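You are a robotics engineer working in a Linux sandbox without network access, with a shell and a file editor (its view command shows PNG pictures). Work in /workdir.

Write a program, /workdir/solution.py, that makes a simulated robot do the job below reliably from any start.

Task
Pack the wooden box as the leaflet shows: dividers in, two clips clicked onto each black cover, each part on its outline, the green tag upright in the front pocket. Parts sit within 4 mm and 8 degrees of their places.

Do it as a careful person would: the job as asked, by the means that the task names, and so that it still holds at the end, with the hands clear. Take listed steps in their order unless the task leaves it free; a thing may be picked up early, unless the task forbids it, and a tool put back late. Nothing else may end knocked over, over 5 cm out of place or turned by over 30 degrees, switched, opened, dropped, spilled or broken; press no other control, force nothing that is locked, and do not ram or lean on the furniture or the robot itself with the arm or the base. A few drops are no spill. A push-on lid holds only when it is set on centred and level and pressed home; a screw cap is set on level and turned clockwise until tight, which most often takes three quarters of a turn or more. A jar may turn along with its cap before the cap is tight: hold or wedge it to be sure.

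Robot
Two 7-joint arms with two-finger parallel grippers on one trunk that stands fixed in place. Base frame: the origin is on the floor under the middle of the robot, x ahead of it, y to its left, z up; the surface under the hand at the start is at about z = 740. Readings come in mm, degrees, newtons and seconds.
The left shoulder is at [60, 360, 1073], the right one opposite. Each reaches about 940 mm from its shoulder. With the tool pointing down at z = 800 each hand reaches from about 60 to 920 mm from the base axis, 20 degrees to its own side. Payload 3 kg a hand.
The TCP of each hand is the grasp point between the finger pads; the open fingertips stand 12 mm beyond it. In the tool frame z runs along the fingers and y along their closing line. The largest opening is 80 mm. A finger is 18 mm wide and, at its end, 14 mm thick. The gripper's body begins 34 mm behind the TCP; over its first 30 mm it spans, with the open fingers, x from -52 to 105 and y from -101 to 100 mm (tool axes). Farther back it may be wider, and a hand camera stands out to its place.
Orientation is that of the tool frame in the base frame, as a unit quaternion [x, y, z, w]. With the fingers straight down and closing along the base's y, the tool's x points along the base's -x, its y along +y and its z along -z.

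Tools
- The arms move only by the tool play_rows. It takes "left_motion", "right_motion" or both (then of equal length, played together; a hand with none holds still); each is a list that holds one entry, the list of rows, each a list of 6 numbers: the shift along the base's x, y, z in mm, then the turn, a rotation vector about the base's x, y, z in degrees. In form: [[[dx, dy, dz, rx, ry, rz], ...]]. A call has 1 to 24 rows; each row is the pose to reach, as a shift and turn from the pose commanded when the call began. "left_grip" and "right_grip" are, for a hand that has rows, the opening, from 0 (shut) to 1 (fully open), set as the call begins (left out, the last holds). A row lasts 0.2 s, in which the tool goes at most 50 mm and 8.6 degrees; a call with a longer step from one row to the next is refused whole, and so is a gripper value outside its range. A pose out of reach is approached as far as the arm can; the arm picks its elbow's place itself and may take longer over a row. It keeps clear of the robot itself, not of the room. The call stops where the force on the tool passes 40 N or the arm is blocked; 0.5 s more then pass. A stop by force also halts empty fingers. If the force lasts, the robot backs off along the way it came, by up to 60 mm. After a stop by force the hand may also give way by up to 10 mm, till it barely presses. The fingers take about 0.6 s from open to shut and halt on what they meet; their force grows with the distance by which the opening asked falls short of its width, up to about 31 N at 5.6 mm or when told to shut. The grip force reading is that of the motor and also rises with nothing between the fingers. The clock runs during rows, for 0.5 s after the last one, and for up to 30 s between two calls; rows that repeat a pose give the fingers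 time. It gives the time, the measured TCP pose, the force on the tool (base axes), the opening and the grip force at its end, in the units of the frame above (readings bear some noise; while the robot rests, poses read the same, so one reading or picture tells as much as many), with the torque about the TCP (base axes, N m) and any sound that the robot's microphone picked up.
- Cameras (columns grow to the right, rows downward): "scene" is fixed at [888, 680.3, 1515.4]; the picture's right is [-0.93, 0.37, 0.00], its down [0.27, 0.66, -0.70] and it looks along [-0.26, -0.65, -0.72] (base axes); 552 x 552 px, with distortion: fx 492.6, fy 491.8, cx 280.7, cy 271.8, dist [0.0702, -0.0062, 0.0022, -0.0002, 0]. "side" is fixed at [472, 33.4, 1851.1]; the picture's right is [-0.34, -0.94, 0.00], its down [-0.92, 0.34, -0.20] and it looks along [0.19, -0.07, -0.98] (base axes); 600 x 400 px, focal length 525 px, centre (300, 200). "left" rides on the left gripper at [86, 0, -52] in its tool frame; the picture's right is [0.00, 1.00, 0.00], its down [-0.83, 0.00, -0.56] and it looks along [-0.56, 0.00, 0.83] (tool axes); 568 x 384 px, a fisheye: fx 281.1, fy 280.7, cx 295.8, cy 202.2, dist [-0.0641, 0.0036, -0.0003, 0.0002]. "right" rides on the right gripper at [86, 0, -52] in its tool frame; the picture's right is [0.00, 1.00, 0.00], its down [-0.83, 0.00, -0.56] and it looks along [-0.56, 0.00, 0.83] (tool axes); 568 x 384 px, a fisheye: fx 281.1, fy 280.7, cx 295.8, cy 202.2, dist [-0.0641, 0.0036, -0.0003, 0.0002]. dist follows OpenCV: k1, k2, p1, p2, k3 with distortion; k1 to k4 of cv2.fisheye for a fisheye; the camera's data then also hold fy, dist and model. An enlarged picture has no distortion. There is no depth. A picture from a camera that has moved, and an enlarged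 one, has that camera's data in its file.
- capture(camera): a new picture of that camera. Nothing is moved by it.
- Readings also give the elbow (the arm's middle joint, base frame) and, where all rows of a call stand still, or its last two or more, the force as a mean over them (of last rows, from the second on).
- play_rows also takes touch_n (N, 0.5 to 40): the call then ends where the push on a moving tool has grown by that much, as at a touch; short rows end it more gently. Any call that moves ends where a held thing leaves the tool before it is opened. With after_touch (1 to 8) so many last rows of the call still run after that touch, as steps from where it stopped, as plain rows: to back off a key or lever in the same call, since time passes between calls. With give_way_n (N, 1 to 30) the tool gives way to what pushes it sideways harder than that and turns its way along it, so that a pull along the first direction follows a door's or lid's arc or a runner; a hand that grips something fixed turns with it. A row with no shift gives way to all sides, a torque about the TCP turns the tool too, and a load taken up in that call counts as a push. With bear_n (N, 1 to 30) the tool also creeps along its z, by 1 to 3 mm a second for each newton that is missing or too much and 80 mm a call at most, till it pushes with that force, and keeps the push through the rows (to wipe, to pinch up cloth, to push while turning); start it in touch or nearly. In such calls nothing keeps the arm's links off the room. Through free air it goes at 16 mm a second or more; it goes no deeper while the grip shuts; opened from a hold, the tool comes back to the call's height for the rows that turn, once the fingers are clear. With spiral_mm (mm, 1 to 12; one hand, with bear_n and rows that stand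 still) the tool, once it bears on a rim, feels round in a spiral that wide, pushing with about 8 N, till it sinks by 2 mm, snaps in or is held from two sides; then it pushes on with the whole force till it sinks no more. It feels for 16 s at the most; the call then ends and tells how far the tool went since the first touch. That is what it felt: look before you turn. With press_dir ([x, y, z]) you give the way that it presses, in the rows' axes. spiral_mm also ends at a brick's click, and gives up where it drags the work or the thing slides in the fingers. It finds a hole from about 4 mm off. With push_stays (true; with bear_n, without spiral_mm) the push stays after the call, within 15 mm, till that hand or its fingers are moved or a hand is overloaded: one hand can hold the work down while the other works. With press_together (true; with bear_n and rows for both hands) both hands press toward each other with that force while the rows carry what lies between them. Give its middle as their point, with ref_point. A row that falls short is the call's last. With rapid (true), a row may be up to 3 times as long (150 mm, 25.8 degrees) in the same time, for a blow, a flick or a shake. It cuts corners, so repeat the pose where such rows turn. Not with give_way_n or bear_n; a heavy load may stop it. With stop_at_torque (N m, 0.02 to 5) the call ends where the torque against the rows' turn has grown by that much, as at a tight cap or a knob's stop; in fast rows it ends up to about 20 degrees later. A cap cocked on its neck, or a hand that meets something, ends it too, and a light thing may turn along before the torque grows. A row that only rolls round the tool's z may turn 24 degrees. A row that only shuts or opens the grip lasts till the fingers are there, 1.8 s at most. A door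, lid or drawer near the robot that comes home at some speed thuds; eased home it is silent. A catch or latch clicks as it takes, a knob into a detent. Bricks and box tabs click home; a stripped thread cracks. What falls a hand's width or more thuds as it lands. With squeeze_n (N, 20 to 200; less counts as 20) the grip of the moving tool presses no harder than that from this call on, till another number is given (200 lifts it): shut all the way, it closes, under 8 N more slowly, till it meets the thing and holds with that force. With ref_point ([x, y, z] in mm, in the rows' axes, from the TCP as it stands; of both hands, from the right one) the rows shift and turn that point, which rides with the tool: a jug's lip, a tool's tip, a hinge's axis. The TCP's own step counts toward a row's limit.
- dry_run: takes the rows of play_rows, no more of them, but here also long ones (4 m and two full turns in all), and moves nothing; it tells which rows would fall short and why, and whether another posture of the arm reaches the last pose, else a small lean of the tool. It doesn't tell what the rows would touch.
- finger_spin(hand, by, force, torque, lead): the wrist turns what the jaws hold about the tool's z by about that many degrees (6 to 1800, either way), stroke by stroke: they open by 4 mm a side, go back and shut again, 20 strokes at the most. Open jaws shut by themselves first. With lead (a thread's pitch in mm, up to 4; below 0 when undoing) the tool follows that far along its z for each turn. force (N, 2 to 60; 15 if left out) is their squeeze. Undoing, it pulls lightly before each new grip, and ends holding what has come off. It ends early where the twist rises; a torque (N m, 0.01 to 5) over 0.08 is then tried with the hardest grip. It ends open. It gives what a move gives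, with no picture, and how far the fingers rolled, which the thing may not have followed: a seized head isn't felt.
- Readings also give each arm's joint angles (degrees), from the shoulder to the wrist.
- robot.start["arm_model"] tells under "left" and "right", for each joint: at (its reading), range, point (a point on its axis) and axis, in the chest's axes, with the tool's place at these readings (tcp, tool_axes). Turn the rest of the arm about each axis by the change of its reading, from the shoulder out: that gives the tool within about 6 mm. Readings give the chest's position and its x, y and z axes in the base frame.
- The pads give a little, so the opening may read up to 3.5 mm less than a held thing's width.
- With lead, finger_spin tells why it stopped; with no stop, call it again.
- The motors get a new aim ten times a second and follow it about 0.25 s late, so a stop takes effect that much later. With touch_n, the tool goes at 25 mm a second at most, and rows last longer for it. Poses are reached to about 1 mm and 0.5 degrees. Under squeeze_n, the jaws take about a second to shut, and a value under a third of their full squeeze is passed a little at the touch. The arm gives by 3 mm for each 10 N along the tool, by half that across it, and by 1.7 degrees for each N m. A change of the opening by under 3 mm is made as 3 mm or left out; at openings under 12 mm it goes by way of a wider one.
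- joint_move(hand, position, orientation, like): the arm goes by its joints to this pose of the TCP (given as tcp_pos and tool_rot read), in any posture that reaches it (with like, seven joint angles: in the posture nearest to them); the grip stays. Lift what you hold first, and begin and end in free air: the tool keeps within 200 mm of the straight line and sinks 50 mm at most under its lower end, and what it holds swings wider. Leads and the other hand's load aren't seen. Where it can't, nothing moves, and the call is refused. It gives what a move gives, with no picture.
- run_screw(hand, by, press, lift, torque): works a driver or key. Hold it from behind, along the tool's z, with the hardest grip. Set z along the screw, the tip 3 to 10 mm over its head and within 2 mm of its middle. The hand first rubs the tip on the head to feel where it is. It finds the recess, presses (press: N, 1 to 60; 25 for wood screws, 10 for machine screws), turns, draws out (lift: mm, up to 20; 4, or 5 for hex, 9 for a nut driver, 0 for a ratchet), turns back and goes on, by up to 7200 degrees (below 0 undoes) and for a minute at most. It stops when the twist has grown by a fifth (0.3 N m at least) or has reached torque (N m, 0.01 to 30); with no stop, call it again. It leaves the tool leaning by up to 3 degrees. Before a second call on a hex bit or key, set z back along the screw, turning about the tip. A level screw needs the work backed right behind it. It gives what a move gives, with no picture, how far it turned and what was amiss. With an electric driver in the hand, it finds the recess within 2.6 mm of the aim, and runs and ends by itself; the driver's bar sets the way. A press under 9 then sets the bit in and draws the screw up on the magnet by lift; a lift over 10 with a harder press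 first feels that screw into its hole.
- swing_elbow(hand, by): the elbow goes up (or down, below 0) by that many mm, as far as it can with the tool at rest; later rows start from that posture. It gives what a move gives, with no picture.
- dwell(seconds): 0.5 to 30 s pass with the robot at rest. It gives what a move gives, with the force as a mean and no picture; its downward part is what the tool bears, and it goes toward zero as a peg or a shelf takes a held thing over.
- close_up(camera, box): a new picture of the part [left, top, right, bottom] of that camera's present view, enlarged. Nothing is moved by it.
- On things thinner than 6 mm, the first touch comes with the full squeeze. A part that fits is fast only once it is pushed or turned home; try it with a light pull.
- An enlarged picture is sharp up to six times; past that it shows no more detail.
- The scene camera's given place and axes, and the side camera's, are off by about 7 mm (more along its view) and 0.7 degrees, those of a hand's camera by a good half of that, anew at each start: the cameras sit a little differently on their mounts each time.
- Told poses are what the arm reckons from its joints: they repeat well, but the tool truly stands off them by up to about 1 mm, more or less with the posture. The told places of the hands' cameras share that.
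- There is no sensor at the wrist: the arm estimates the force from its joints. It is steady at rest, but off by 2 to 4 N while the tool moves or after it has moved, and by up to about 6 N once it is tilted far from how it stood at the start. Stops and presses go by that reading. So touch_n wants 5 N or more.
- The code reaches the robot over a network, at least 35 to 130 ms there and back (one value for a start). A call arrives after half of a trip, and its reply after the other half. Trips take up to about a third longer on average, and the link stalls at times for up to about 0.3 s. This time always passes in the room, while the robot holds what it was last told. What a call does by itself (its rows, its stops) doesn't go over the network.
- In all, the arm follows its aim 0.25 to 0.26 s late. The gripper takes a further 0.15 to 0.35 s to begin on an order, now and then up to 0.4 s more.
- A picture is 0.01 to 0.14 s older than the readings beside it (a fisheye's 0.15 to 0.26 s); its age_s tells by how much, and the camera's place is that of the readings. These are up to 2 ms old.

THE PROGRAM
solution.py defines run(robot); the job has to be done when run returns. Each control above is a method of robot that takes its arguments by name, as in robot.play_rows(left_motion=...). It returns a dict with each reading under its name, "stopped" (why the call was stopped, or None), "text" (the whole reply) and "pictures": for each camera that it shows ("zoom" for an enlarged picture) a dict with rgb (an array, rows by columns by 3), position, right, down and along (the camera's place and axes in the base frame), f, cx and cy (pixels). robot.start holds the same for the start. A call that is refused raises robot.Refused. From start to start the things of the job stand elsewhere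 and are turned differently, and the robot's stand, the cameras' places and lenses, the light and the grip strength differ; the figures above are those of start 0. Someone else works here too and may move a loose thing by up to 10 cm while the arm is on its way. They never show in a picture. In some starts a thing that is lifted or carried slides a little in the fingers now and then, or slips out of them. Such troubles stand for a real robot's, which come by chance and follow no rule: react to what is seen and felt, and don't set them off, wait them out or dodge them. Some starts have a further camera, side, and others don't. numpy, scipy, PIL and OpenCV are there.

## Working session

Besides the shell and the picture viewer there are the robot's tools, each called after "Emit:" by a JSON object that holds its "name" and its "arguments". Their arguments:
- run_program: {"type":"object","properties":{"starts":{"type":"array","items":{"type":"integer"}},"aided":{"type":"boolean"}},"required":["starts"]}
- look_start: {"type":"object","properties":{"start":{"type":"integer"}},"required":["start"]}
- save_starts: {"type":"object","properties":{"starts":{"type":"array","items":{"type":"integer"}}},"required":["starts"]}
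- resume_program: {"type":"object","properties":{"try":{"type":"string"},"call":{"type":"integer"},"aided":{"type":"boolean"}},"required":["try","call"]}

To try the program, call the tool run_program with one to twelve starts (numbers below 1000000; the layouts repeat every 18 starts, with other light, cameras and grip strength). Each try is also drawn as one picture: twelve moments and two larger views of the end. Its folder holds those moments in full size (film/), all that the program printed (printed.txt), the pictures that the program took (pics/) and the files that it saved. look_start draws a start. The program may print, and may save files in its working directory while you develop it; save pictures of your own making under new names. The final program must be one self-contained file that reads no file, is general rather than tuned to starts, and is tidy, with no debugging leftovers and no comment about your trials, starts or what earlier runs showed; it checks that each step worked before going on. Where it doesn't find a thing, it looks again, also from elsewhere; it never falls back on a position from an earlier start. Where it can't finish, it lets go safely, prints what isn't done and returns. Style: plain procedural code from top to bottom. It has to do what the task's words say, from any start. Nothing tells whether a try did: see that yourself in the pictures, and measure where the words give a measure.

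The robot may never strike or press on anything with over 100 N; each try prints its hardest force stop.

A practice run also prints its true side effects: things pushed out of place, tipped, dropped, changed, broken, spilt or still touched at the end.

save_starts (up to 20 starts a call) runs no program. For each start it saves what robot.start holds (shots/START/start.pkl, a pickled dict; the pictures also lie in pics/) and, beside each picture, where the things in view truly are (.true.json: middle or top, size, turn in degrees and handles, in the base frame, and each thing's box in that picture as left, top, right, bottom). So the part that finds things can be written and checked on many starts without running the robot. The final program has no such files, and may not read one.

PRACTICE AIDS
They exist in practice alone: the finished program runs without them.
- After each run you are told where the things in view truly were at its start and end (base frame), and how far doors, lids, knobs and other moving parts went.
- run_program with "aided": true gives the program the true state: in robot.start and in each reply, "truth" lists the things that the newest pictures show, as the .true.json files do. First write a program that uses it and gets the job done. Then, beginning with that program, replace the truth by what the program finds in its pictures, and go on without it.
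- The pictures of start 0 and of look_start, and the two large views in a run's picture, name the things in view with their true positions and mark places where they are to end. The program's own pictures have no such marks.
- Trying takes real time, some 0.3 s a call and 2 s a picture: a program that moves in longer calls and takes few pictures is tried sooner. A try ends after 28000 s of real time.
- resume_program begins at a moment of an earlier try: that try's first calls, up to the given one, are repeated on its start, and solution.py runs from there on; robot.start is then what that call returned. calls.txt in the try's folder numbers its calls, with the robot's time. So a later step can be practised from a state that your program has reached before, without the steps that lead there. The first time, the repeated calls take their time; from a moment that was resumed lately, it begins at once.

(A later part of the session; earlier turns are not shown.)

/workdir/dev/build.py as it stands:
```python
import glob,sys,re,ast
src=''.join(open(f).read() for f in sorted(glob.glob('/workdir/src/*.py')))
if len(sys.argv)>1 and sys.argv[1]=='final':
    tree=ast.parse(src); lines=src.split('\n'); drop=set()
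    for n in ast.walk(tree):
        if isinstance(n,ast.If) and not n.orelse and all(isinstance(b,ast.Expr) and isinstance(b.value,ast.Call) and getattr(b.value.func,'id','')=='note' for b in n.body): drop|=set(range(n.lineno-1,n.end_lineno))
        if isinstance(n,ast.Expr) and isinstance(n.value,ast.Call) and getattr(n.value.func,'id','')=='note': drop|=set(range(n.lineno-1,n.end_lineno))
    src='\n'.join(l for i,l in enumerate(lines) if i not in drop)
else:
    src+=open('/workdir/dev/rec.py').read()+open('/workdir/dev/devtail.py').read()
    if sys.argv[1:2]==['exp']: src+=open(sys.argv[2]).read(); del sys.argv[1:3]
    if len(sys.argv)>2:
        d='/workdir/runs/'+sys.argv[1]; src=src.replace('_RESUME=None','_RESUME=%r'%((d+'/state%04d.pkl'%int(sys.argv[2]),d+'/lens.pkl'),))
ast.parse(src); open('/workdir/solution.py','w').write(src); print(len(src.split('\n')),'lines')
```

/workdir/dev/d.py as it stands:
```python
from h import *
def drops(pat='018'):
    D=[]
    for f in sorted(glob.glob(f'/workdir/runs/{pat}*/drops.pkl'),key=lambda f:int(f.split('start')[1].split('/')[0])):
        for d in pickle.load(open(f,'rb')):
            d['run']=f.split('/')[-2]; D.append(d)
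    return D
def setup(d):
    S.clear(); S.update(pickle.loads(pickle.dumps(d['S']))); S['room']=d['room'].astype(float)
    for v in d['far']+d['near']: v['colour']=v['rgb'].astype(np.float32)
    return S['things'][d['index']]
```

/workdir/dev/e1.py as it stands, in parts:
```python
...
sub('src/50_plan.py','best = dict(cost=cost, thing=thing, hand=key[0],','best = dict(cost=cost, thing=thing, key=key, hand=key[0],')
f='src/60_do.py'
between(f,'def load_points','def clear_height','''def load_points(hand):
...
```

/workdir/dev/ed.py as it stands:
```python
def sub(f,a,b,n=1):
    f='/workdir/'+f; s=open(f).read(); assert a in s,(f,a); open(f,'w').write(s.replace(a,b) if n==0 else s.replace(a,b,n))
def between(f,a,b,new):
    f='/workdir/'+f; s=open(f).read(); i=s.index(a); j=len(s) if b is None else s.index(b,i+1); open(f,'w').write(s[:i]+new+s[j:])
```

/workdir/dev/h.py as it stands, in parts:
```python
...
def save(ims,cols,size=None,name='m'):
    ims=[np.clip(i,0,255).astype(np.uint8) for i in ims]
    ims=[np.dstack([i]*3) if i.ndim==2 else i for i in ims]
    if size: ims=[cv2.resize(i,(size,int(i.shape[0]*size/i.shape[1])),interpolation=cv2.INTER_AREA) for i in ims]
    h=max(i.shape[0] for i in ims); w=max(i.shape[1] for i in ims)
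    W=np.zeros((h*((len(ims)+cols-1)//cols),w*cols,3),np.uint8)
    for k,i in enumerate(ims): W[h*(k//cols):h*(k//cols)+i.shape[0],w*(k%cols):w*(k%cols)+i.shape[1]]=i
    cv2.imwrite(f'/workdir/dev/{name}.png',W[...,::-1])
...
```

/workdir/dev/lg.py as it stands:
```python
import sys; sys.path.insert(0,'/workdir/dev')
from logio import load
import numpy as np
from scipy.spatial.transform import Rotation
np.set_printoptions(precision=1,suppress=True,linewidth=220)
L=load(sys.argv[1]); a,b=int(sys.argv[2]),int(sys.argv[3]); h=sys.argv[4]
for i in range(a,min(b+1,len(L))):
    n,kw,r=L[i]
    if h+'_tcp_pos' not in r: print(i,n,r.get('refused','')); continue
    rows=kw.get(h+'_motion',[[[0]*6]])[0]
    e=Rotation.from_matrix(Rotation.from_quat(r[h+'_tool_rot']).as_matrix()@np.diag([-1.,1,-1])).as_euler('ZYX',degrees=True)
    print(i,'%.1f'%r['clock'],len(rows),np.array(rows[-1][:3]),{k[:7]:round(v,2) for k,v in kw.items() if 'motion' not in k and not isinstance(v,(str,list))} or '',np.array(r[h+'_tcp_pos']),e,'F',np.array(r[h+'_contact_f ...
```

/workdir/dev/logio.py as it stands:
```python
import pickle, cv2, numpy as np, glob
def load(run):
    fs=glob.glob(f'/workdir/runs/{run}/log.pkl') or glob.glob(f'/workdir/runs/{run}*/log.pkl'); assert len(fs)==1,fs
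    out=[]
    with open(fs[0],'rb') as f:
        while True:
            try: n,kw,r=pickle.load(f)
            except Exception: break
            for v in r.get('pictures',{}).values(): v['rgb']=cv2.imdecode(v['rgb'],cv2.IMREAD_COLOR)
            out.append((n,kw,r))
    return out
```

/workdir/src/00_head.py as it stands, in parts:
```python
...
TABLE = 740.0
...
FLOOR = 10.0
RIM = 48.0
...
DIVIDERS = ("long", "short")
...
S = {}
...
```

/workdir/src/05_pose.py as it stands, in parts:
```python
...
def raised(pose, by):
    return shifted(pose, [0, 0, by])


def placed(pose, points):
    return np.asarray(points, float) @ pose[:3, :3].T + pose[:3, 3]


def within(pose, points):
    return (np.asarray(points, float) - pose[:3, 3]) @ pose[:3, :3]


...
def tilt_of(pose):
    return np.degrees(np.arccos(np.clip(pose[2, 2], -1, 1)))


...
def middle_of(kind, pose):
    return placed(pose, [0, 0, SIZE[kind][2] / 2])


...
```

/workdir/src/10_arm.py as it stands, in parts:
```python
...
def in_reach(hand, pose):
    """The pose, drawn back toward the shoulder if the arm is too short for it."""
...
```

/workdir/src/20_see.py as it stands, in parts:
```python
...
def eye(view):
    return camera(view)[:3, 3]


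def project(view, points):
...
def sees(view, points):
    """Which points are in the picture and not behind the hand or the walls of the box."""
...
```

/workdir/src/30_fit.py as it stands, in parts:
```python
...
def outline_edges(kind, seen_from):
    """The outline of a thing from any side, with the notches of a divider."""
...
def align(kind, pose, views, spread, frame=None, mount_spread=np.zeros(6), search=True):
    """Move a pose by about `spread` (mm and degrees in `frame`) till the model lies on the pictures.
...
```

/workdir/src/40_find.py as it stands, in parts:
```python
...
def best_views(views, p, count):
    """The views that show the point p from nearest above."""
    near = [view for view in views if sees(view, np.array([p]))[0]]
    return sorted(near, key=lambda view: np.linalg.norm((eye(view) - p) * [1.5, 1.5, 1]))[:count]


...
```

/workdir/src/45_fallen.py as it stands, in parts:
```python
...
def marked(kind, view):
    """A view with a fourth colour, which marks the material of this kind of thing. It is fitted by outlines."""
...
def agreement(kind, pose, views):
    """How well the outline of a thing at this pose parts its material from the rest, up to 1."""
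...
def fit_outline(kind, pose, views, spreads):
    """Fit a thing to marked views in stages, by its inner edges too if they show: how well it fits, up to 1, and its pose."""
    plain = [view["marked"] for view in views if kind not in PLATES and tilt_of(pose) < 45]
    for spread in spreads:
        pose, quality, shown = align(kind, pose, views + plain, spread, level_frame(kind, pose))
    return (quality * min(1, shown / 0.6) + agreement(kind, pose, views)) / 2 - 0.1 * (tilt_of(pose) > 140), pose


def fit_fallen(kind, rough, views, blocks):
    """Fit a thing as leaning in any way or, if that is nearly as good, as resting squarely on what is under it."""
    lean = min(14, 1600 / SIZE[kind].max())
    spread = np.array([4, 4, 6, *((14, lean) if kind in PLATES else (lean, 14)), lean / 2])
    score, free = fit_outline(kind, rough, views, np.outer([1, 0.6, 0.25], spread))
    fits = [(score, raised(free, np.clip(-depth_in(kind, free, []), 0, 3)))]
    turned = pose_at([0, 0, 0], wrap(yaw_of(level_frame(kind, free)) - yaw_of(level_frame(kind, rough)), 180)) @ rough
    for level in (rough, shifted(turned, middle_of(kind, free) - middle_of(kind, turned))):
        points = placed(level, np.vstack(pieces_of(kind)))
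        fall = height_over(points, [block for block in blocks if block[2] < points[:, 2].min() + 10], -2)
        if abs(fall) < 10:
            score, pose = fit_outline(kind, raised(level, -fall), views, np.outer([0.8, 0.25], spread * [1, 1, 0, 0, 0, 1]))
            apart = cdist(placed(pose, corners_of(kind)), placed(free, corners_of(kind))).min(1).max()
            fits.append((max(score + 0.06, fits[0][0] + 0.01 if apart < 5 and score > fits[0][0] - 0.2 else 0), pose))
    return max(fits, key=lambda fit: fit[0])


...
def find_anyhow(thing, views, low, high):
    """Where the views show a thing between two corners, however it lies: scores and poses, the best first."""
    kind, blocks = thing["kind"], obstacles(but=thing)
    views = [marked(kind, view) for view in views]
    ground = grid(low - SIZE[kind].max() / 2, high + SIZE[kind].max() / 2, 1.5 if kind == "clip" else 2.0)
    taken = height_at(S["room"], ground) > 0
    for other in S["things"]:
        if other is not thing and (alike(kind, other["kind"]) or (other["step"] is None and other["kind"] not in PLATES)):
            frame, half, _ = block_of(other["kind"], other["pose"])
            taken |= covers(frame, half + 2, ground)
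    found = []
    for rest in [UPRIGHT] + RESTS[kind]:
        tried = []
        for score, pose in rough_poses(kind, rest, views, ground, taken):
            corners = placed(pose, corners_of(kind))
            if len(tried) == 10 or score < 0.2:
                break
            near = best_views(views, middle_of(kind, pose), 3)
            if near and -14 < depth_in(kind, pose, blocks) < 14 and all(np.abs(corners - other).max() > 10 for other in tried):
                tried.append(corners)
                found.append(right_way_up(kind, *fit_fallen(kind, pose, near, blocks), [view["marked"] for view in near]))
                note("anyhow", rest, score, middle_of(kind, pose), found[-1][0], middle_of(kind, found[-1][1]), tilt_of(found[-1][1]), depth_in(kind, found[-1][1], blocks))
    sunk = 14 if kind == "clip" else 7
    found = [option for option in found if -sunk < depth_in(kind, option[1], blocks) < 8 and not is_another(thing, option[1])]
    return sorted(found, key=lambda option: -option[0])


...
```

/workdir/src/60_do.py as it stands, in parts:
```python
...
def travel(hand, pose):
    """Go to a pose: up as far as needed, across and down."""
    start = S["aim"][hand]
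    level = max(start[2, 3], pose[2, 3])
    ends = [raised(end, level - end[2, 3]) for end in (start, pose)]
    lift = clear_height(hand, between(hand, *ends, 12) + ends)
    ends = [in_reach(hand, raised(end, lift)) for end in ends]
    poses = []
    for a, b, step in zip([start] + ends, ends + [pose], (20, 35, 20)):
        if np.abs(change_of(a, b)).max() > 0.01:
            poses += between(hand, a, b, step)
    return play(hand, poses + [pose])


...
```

```bash
cat /tmp/bash_jobs.1000/54632e4119d0/stdout /tmp/bash_jobs.1000/54632e4119d0/stderr; cd /workdir/dev; time timeout 570 python t13.py "range(82)" 2>&1 | cut -c1-200
```

```text
10 cover tilt 28 z 781: near rank [0] q0.61 e14.9 tilt58 wrong 0.61 |BAD 24s
11 clip tilt 65 z 762: near rank [0] q0.56 e4.2 tilt105 wrong 0.56 |BAD 16s
16 bezel tilt 0 z 758: near rank [0] q0.47 e0.7 tilt0 wrong 0.42 |BAD 26s
21 clip tilt 0 z 772: near rank [0] q0.65 e4.0 tilt0 wrong 0.52 |BAD 20s
26 bezel tilt 0 z 758: near rank [0] q0.51 e0.7 tilt0 wrong 0.39 |BAD 24s
27 bezel tilt 0 z 758: near rank [0] q0.49 e0.5 tilt0 wrong 0.35 |BAD 24s
35 bezel tilt 0 z 758: near rank [0] q0.52 e1.1 tilt0 wrong 0.38 |BAD 26s
53 cup tilt 84 z 769: near rank [0] q0.47 e1.9 tilt84 wrong 0.32 |BAD 42s
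76 short tilt 8 z 806: near rank [0] q0.95 e18.2 tilt3 wrong 0.69 |BAD 26s

real	16m43.193s
user	32m41.382s
sys	0m9.287s
0 cover tilt 0 z 747 box [ 139. -193.]: | L g0 p0 r9 direct c27 0s
1 clip tilt 105 z 758 box [-126.  -17.]: | drag L [-143.  -15.    0.] [-36.   2.] | L g44 p0 r0 aside(525,180) c186 | R g1 p0 r0 over>L g0 (520,150) c71 | L g0 p0 r0 direct c11 17s
3 clip tilt 105 z 748 box [-406.  -59.]: | L g1 p0 r0 over>R g0 (520,230) c62 | L g0 p0 r0 direct c11 3s
10 cover tilt 28 z 781 box [  1. -47.]: | NONE 0s
11 clip tilt 65 z 762 box [-67. -96.]: | drag R [62. -0.  0.] [40. 74.] | R g152 p0 r0 aside(480,-149) c181 | R g1 p0 r0 over>L g0 (480,-137) c62 | R g0 p0 r0 direct c11 17s
13 clip tilt 105 z 748 box [-208.   21.]: | R g1 p0 r0 over>L g0 (400,142) c71 | L g0 p0 r0 direct c12 3s
17 bezel tilt 0 z 748 box [ 237. -383.]: | R g0 p-8 r-5 direct c39 0s
18 tag tilt 90 z 753 box [-69. 409.]: | L g4 p0 r0 aside(547,318) c154 | L g2 p0 r0 over>R g0 (621,229) c63 | L g0 p0 r0 direct c7 1s
20 clip tilt 105 z 754 box [ -32. -245.]: | L g1 p0 r0 over>R g0 (520,251) c74 | L g0 p0 r0 direct c12 3s
22 clip tilt 105 z 748 box [  31. -309.]: | L g1 p0 r0 over>R g0 (520,251) c65 | L g0 p0 r0 direct c12 3s
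23 clip tilt 105 z 748 box [ 171. -187.]: | L g25 p0 r0 aside(520,262) c142 | L g1 p0 r0 over>R g0 (520,251) c61 | L g0 p0 r0 direct c12 4s
25 cup tilt 0 z 755 box [-30. 480.]: | R g0 p0 r-13 direct c44 0s
29 clip tilt 105 z 748 box [-180.  239.]: | L g2 p0 r0 aside(525,356) c121 | L g1 p0 r0 over>R g0 (440,266) c61 | L g0 p0 r0 direct c16 5s
34 cup tilt 84 z 759 box [ -34. -168.]: | R g8 p0 r0 over>L g2 (600,-93) c65 | R g0 p0 r0 direct c20 1s
39 clip tilt 0 z 762 box [-122.  -92.]: | drag L [-96.  -0.   0.] [48.  0.] | L g0 p0 r0 direct c31 25s
41 clip tilt 0 z 762 box [-126.   17.]: | drag L [-6. -0.  0.] [ 37. -20.] | L g0 p0 r0 direct c16 41s
46 bezel tilt 0 z 748 box [415.  56.]: | R g0 p-16 r0 aside(680,-152) c66 | R g0 p0 r0 direct c9 1s
47 tag tilt 90 z 748 box [-335.   -1.]: | L g3 p0 r0 aside(512,287) c147 | R g2 p0 r0 over>L g0 (621,330) c67 | L g0 p0 r0 direct c5 1s
48 long tilt 90 z 762 box [-246.  -23.]: | L g4 p0 r0 aside(459,84) c136 | R g12 p0 r0 over>L g0 (694,230) c70 | L g0 p0 r0 direct c8 1s
51 clip tilt 105 z 748 box [-177. -132.]: | L g19 p0 r0 aside(531,175) c150 | R g1 p0 r0 over>L g0 (520,175) c63 | L g0 p0 r0 direct c6 5s
53 cup tilt 84 z 769 box [ 29. -39.]: | L g5 p0 r0 over>R g3 (520,15) c64 | R g0 p0 r0 direct c9 1s
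55 tag tilt 90 z 748 box [-334.  -38.]: | L g3 p0 r0 aside(552,175) c147 | R g2 p0 r0 over>L g0 (621,229) c63 | L g0 p0 r0 direct c6 0s
62 short tilt 90 z 742 box [-178.   41.]: | drag L [-87.  -0.   0.] [-224.   -3.] | R g11 p0 r0 over>L g1 (694,230) c70 | L g0 p0 r0 direct c5 5s
64 clip tilt 0 z 762 box [-60. -88.]: | drag L [-86.  -0.   0.] [33. 15.] | L g0 p0 r0 direct c11 60s
65 clip tilt 105 z 754 box [-267.  106.]: | L g85 p0 r0 aside(530,240) c150 | R g1 p0 r0 over>L g0 (520,246) c67 | L g0 p0 r0 direct c6 5s
67 bezel tilt 0 z 748 box [236. -66.]: | R g0 p0 r9 direct c24 0s
71 clip tilt 177 z 771 box [-97. -28.]: | L g3 p0 r0 over>R g0 (480,-46) c65 | L g0 p0 r0 direct c11 2s
79 clip tilt 105 z 748 box [-210.   33.]: | L g70 p0 r0 aside(531,325) c148 | L g1 p0 r0 over>R g0 (480,285) c71 | L g0 p0 r0 direct c6 6s
81 tag tilt 91 z 813 box [-54. -33.]: | R g2 p0 r0 over>L g0 (620,329) c64 | L g0 p0 r0 direct c5 0s
53 direct
real	2m20.005s
user	3m52.494s
sys	0m1.458s
```

```bash
cd /workdir/dev; python t10.py "[10,21,76]" near v 2>&1 | cut -c1-160; python - <<'E'
from d import *
D=drops(); R=pickle.load(open('/tmp/res_near.pkl','rb'))
ims=[]
for i in (10,21,76):
    d=D[i]; setup(d); P=R[i]['near'][0][1]
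    for v in d['near'][:3]:
        im=v['rgb'].copy(); e=outline_edges(d['kind'],within(P,eye(v)))
        for u in project(v,placed(P,e[:,:3])): cv2.circle(im,tuple(np.rint(u).astype(int).tolist()),1,(255,0,0),-1)
        ims.append(im)
save(ims,3,400)
E
```

```text
10 cover tilt 28 z 781: near rank [0] q0.61 e14.9 tilt58 wrong 0.61 |BAD true [594. -20. 781.]
  (0, 0) 0.5902463 [598.  -20.  763.5] 0.6 [594.64 -20.2  780.85] 28.65 0.45
  (0, 0) 0.55561256 [596.  -22.  747.5] 0.39 [598.48 -23.2  747.5 ] 0.0 -10.0
  (0, 0) 0.5420352 [600.  -18.  779.5] 0.6 [594.63 -20.2  780.83] 28.64 0.41
  (0, 0) 0.48763272 [588.  -16.  795.5] 0.31 [593.59 -17.49 782.28] 18.56 -1.72
  (0, 0) 0.4716087 [588.  -22.  795.5] 0.6 [594.63 -20.21 780.81] 28.63 0.4
  (0, 0) 0.4694625 [584.  -20.  779.5] 0.6 [594.64 -20.2  780.85] 28.65 0.45
  (0, 0) 0.45431668 [578.  -22.  763.5] 0.41 [592.3  -20.26 757.5 ] 0.0 -2.0
  (0, 0) 0.44170868 [614.  -18.  771.5] 0.32 [610.3  -20.73 770.07] 9.19 -1.61
  (0, 0) 0.43727654 [614.  -18.  787.5] 0.37 [607.76 -19.16 783.6 ] 29.25 -1.91
  (0, 0) 0.4370191 [576.  -18.  787.5] 0.4 [592.36 -20.23 757.5 ] 0.0 -1.99
  (0, 90) 0.61158895 [596.  -8. 761.] 0.4 [593.04  -6.21 761.  ] 90.0 -10.0
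  (0, 90) 0.60741216 [596. -10. 769.] 0.57 [599.11 -14.71 773.31] 65.33 -11.79
  (0, 90) 0.5358893 [588. -28. 761.] 0.46 [597.66 -19.55 771.  ] 90.0 0.0
  (0, 90) 0.5295013 [588. -30. 761.] 0.44 [597.56 -24.03 762.83] 126.39 -10.0
  (0, 90) 0.51781464 [586. -28. 777.] 0.61 [587.21 -16.53 793.84] 58.51 -1.33
  (0, 90) 0.5144186 [576. -10. 761.] 0.52 [585.43 -14.87 767.1 ] 114.82 -15.98
  (0, 90) 0.5137134 [586. -30. 777.] 0.43 [590.42 -27.07 787.14] 90.79 -0.1
  (0, 90) 0.51293504 [580. -10. 761.] 0.46 [590.17 -15.05 767.06] 65.86 -11.72
  (0, 90) 0.5121737 [602. -28. 777.] 0.48 [597.5  -18.26 777.97] 46.01 -1.91
  (0, 90) 0.5080367 [588. -12. 777.] 0.4 [586.15 -10.11 771.  ] 90.0 -1.85 34s
21 clip tilt 0 z 772: near rank [0] q0.65 e4.0 tilt0 wrong 0.52 |BAD true [754.  76. 772.]
  (0, 0) 0.8205039 [754.5  76.5 776. ] 0.65 [753.79  76.11 776.  ] 0.0 0.0
  (0, 0) 0.5136557 [751.5 102.  768. ] 0.32 [744.33  93.54 762.  ] 0.0 -14.0
  (0, 0) 0.4992892 [768. 102. 768.] 0.31 [763.82 102.99 776.  ] 0.0 0.0
  (0, 0) 0.48810574 [777.   97.5 816. ] 0.3 [770.84  95.77 806.53] 27.86 16.32
  (0, 0) 0.46104917 [757.5 103.5 784. ] 0.31 [763.81 102.84 776.  ] 0.0 0.0
  (0, 0) 0.43630767 [744.   64.5 776. ] 0.3 [741.87  63.07 776.  ] 0.0 0.0
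  (0, 0) 0.3738464 [741.   58.5 816. ] 0.34 [739.44  61.46 818.01] 22.43 10.49
  (0, 0) 0.36500284 [742.5 103.5 784. ] 0.32 [744.67  99.71 776.  ] 0.0 0.0
  (0, 0) 0.36066803 [754.5  67.5 800. ] 0.61 [754.04  75.74 772.57] 6.67 -4.23
  (0, 105) 0.725195 [754.5   72.   763.93] 0.52 [754.93  72.21 763.75] 132.92 -10.41
  (0, 105) 0.6806059 [750.    73.5  763.93] 0.48 [750.71  72.85 764.13] 125.73 -9.07
  (0, 105) 0.6765936 [757.5   73.5  763.93] 0.37 [758.04  66.58 771.93] 105.0 0.0
  (0, 105) 0.6712246 [753.    78.   763.93] 0.35 [754.17  74.26 771.93] 105.0 0.0
  (0, 105) 0.64408135 [754.5   76.5  763.93] 0.48 [757.14  78.25 764.  ] 131.33 -10.02
  (0, 105) 0.6432458 [751.5   73.5  771.93] 0.44 [752.28  73.65 771.93] 105.0 0.0
  (0, 105) 0.6332672 [750.    87.   763.93] 0.52 [753.69  78.25 762.87] 157.39 -13.27
  (0, 105) 0.5738978 [750.    70.5  779.93] 0.47 [755.47  72.61 771.93] 105.0 0.0
  (0, 105) 0.5402229 [750.    75.   779.93] 0.41 [752.79  72.35 771.93] 105.0 0.0
  (0, 105) 0.53468674 [757.5   88.5  771.93] 0.41 [755.35  80.25 771.93] 105.0 0.0
  (0, 180) 0.6828249 [754.5  76.5 768. ] 0.56 [753.98  75.99 762.  ] 180.0 -14.0
  (0, 180) 0.6048617 [738.  57. 816.] 0.14 [735.92  57.7  824.47] 152.32 16.55
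  (0, 180) 0.485314 [756.  103.5 768. ] 0.2 [760.2   99.78 776.  ] 180.0 0.0
  (0, 180) 0.48347786 [766.5 100.5 760. ] 0.22 [764.    99.61 762.  ] 180.0 -14.0
  (0, 180) 0.47932357 [748.5  70.5 784. ] 0.41 [749.08  71.81 776.  ] 180.0 0.0
  (0, 180) 0.46794656 [753.   61.5 760. ] 0.34 [754.67  63.24 762.  ] 180.0 -13.84
  (0, 180) 0.39971143 [762.  103.5 784. ] 0.22 [759.16  98.13 776.  ] 180.0 0.0
  (0, 180) 0.3971804 [750.   85.5 784. ] 0.39 [751.28  82.42 776.  ] 180.0 0.0
  (0, 180) 0.3587888 [778.5  97.5 792. ] 0.15 [773.16  92.61 789.83] 174.47 13.62
  (0, 180) 0.32196286 [774.   67.5 800. ] 0.09 [770.29  68.65 792.65] 173.46 14.94 26s
76 short tilt 8 z 806: near rank [0] q0.95 e18.2 tilt3 wrong 0.69 |BAD true [680.  35. 806.]
  (0, 0) 0.7989915 [682.  35. 787.] 0.95 [681.95  35.25 787.92] 3.09 -5.48
  (0, 0) 0.76381266 [678.  35. 771.] 0.55 [679.58  29.16 773.  ] 0.0 -4.97
  (0, 0) 0.74775785 [680. 127. 779.] 0.68 [688.32 133.78 773.  ] 0.0 -4.71
  (0, 0) 0.7432743 [698.  35. 779.] 0.76 [697.19  34.04 804.42] 7.86 -5.39
  (0, 0) 0.70642966 [666.  37. 787.] 0.85 [680.33  34.92 806.52] 7.7 -4.41
  (0, 0) 0.6874479 [660.  37. 771.] 0.6 [663.67  35.98 806.  ] 0.0 -3.32
  (0, 0) 0.67918015 [644.  37. 795.] 0.69 [645.55  36.63 811.34] 7.5 0.17
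  (0, 0) 0.6511986 [678.  35. 803.] 0.85 [680.46  34.92 806.53] 7.71 -4.53
  (0, 0) 0.6147777 [662.  35. 803.] 0.75 [671.4   35.32 807.91] 7.57 -0.4
  (0, 0) 0.5905635 [696.  35. 763.] 0.31 [696.57  29.17 777.27] 5.33 -5.47
  short 0.33 90.0 0.45 0.83
  (90, 0) 0.38761622 [678.  15. 798.] 0.33 [677.78  16.24 800.  ] 90.0 0.0
  short 0.39 81.95 1.48 0.63
  (90, 0) 0.38493535 [684. 105. 806.] 0.39 [683.93 109.07 796.78] 81.95 -4.3
  short 0.33 90.0 0.83 0.45
  (90, 0) 0.36612234 [678.  15. 806.] 0.33 [677.79  16.19 800.  ] 90.0 0.0
  short 0.34 90.0 0.53 0.56
  (90, 0) 0.3584672 [680.  55. 806.] 0.34 [680.64  55.57 800.  ] 90.0 0.0
  short 0.38 76.73 0.87 0.47
  (90, 0) 0.3550498 [668. 107. 798.] 0.38 [679.06 109.71 798.71] 76.73 -1.95
  short 0.34 83.46 0.63 1.47
  (90, 0) 0.3508365 [684. 107. 798.] 0.34 [684.54 109.87 794.78] 83.46 -4.28
  short 0.33 90.0 0.55 0.51
  (90, 0) 0.3414378 [680.  55. 806.] 0.33 [680.64  54.36 800.  ] 90.0 0.0
  short 0.36 99.33 0.35 0.84
  (90, 0) 0.31236935 [678.  15. 782.] 0.36 [678.9   11.68 777.74] 99.33 -5.49
  short 0.31 89.75 0.5 0.56
  (90, 0) 0.29669657 [680.  57. 790.] 0.31 [679.9   56.13 789.02] 89.75 -4.62
  short 0.37 90.0 0.79 0.4
  (90, 0) 0.2868422 [678.  15. 790.] 0.37 [683.11  14.89 800.  ] 90.0 0.0 20s
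```

View /workdir/dev/m.png

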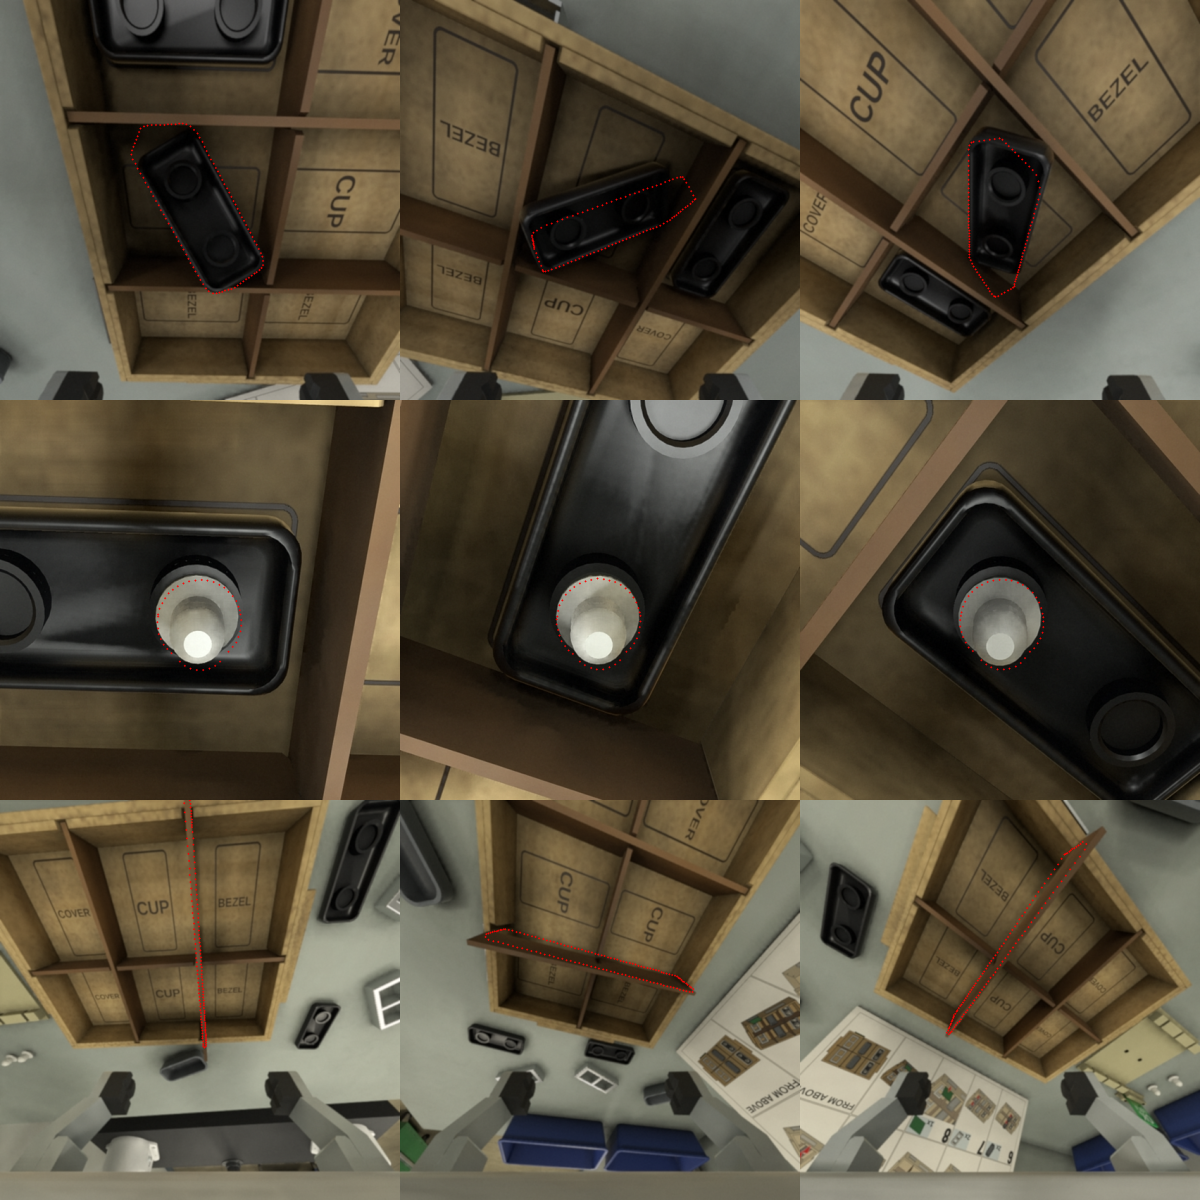

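```bash
cd /workdir/dev; python - <<'E'
from d import *
import h
D=drops(); R=pickle.load(open('/tmp/res_near.pkl','rb'))
d=D[76]; setup(d)
print([ (t['kind'],t['step']) for t in S['things'] if t['kind'] in DIVIDERS], len(d['near']))
V=[marked('short',v) for v in d['near']]
ims=[]
for q,P in R[76]['near'][:2]:
    print(q,middle_of('short',P),tilt_of(P),align('short',P,V,[.1,.1,.1,.1,.1,.1],search=False)[1:],agreement('short',P,V),[agreement('short',P,[v]) for v in V])
    for v in V:
        im=np.dstack([v['colour'][...,3]*4]*3).astype(np.uint8); e=outline_edges('short',within(P,eye(v))); pts=placed(P,e[:,:3]); s=sees(v,pts)
        for u,k in zip(project(v,pts),s): cv2.circle(im,tuple(np.rint(u).astype(int).tolist()),1,(255,0,0) if k else (0,0,255),-1)
        ims.append(im)
save(ims,3,420)
E
```

```text
[('long', 0), ('short', None), ('short', 1)] 3
0.9475372507508877 [681.95  35.25 787.92] 3.091221062580351 (np.float64(0.46359722529919967), 0.8880208333333334) 0.55232745 [np.float32(0.93047273), np.float32(0.28243548), np.float32(0.45449403)]
0.8474117932550391 [680.46  34.92 806.53] 7.706076809132489 (np.float64(0.816057264506191), 0.9586776859504132) 0.87875974 [np.float32(0.90475106), np.float32(0.87389654), np.float32(0.86161804)]
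```

View /workdir/dev/m.png

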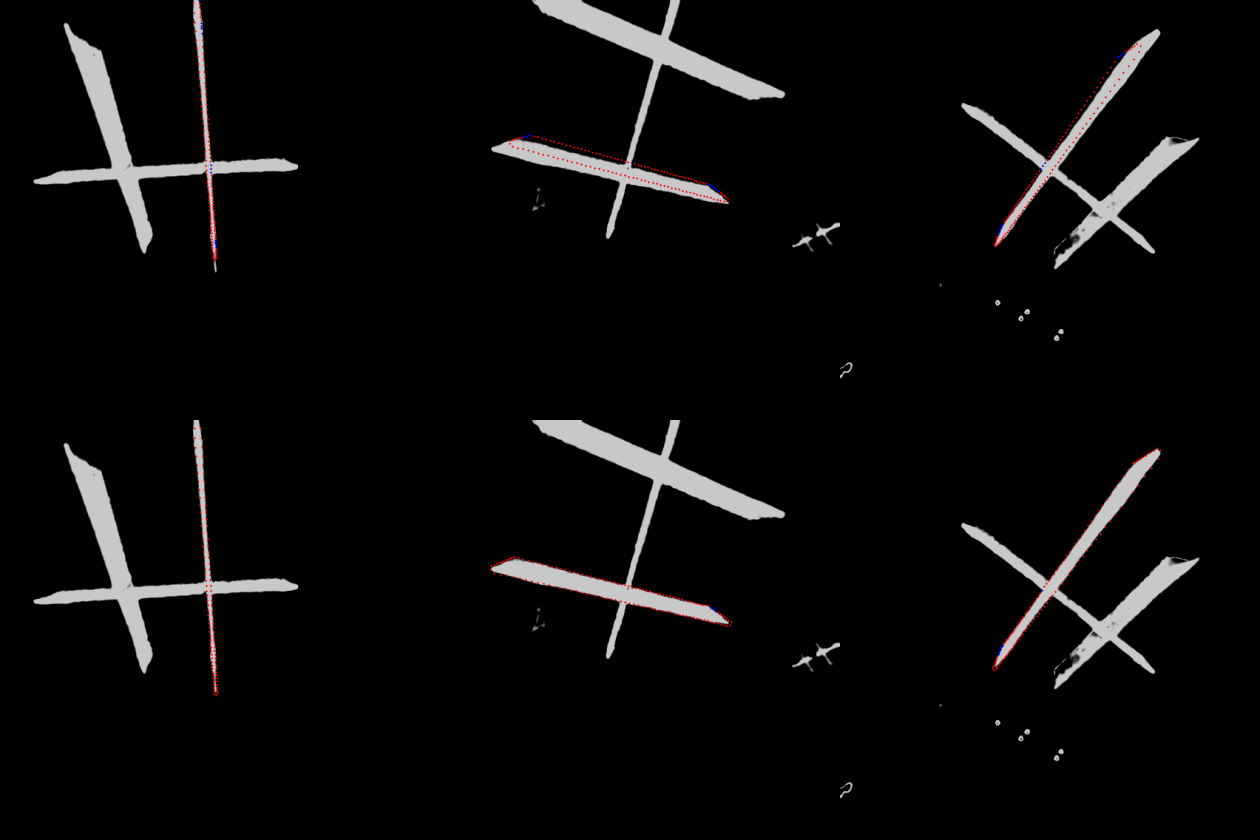

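```bash
cd /workdir; python - <<'E'
import sys; sys.path.insert(0,'dev')
from ed import sub,between
sub('src/45_fallen.py','''    return (quality * min(1, shown / 0.6) + agreement(kind, pose, views)) / 2 - 0.1 * (tilt_of(pose) > 140), pose''',
'''    unusual = tilt_of(pose) > (45 if kind in ("cover", "bezel") else 140)
    return (quality * min(1, shown / 0.6) + agreement(kind, pose, views)) / 2 - 0.1 * unusual, pose''')
sub('src/45_fallen.py','''            score, pose = fit_outline(kind, raised(level, -fall), views, np.outer([0.8, 0.25], spread * [1, 1, 0, 0, 0, 1]))''',
'''            perched = points[:, 2].min() - fall > TABLE + FLOOR + 2
            score, pose = fit_outline(kind, raised(level, -fall), views, np.outer([0.8, 0.25], spread * [1, 1, perched, 0, 0, 1]))''')
sub('src/45_fallen.py','''            near = best_views(views, middle_of(kind, pose), 3)
''','''            middle = middle_of(kind, pose)
            near = max(best_views(views, middle, 3), best_views(views, np.maximum(middle, [-np.inf, -np.inf, TABLE + FLOOR + RIM]), 3), key=len)
''')
E
cd dev; python t10.py "[10,11,21,76,71,39,41,64,53,48,81,1]" near 2>&1 | cut -c1-160
```

```text
10 cover tilt 28 z 781: near rank [0] q0.60 e0.7 tilt28 wrong 0.51 | 35s
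11 clip tilt 65 z 762: near rank [0] q0.56 e4.2 tilt105 wrong 0.56 |BAD 21s
21 clip tilt 0 z 772: near rank [0] q0.70 e1.0 tilt0 wrong 0.54 | 28s
76 short tilt 8 z 806: near rank [0] q0.85 e0.7 tilt7 wrong 0.69 | 28s
71 clip tilt 177 z 771: near rank [0] q0.85 e1.1 tilt179 wrong 0.59 | 24s
39 clip tilt 0 z 762: near rank [0] q0.82 e1.7 tilt0 wrong 0.70 | 21s
41 clip tilt 0 z 762: near rank [0] q0.89 e0.3 tilt0 wrong 0.81 | 16s
64 clip tilt 0 z 762: near rank [0] q0.69 e0.8 tilt0 wrong 0.50 | 16s
53 cup tilt 84 z 769: near rank [0] q0.47 e1.9 tilt84 wrong 0.32 |BAD 47s
48 long tilt 90 z 762: near rank [0] q0.84 e1.0 tilt89 wrong 0.70 | 46s
81 tag tilt 91 z 813: near rank [0] q0.93 e0.7 tilt89 wrong 0.53 | 36s
1 clip tilt 105 z 758: near rank [0] q0.73 e0.5 tilt105 wrong 0.50 | 23s
```

```bash
cd /workdir; python dev/lg.py 021_start15 1032 1046 right | cut -c1-170; python - <<'E'
import sys; sys.path.insert(0,'dev')
from logio import load
L=load('021_start15')
for i in (1038,1039): print(L[i][2]['text'][-420:], L[i][2]['right_joint angles'])
print(L[0][2]['arm_model']['right']['range'])
E
```

```text
1032 2168.1 1 [0 0 0]  [ 469.7 -439.5 1039.7] [-0.3  9.9 -0.3] F [-0.9 -0.8  0.2] w 80.0  
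1033 2169.1 2 [0. 0. 0.] {'right_g': 1.0} [ 469.6 -439.8 1039.8] [-0.3  9.9 -0.3] F [-1.  -0.8  0.2] w 80.0  
1034 2174.6 24 [175.5 606.5 -48.2]  [644.7 166.3 992.2] [136.9  -0.2  -0.4] F [-1.3 -0.7  1.1] w 80.0  
1035 2176.8 8 [  11.9   10.7 -129. ]  [656.7 177.7 862.3] [137.   -0.1  -0.3] F [-1.6 -1.7  1. ] w 80.0  
1036 close_up 
1037 2178.5 2 [0. 0. 0.] {'right_g': 0.33} [656.7 177.6 862.5] [137.   -0.1  -0.3] F [-1.6 -1.7  1.1] w 26.2  
1038 2179.9 17 [ 47.2  41.9 -11. ]  [662.  181.4 862. ] [124.6  -3.6  -0.2] F [-0.5  0.6  0.2] w 26.2  
1039 2181.0 14 [ 42.6  37.7 -30.2]  [663.6 183.3 860.6] [118.8  -5.   -0.5] F [-1.6  0.5 -0.4] w 26.2  
1040 2186.4 24 [ 24.7  21.6 -33. ] {'touch_n': 8} [687.8 205.3 827.8] [ 75.7 -16.5   0. ] F [-1.  -0.8  0.6] w 26.2  
1041 2190.2 16 [ 16.3  14.2 -21.7] {'touch_n': 8} [704.7 219.  806.1] [ 47.4 -23.9  -0. ] F [-1.5  0.4  1. ] w 26.2  
1042 2191.6 2 [0. 0. 0.] {'right_g': 0.0} [704.6 219.  806. ] [ 47.4 -23.9  -0. ] F [-1.6  0.4  0.9] w 3.4  
1043 2193.4 6 [ 0.  0. 25.]  [704.8 218.8 830.8] [ 47.4 -23.9  -0. ] F [-0.1  0.7 -0.9] w 3.4  
1044 2197.4 17 [  42.1 -390.    42. ]  [ 747.  -170.8  872.6] [  6.  -24.   -0.2] F [-2.2  1.1 -1.2] w 3.4  
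1045 close_up 
1046 capture 
.2
right_gripper_force: 0.1
right_joint angles: [39.1, 77.1, 7.8, 24.7, -4.2, 77.8, -82.9]
right_elbow: [305.9, -145.0, 1064.0]
right hand out of reach, approached as far as the arm can: row 3 (row 3: the arm is stretched; short by 4.0 mm and 3.0 degrees)
right joints allow a turn about the tool's z of: [200.0, -130.0]
chest position: [0.0, -0.1, 1073.0]
chest axes: [[1.0, 0.0, 0.0], [0.0, 1.0, 0.0], [0.0, 0.0, 1.0]] [39.1, 77.1, 7.8, 24.7, -4.2, 77.8, -82.9]
.2
right_gripper_force: 0.0
right_joint angles: [38.9, 73.2, 6.3, 32.1, -1.3, 73.3, -77.8]
right_elbow: [307.9, -148.0, 1085.9]
right hand out of reach, approached as far as the arm can: row 2 (row 2: the arm is stretched; short by 5.0 mm and 3.0 degrees)
right joints allow a turn about the tool's z of: [200.0, -130.0]
chest position: [0.0, -0.1, 1073.0]
chest axes: [[1.0, 0.0, 0.0], [0.0, 1.0, 0.0], [0.0, 0.0, 1.0]] [38.9, 73.2, 6.3, 32.1, -1.3, 73.3, -77.8]
[[-164.0, 164.0], [-99.0, 99.0], [-164.0, 164.0], [6.0, 174.0], [-164.0, 164.0], [-33.0, 179.0], [-209.0, 119.0]]
```

```bash
cd /workdir; python - <<'E'
import sys; sys.path.insert(0,'dev')
from ed import sub,between
sub('src/60_do.py','''            poses += between(hand, a, b, step)''','''            poses += [in_reach(hand, on_the_way) for on_the_way in between(hand, a, b, step)]''')
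E
python dev/build.py
```

```text
2039 lines
```

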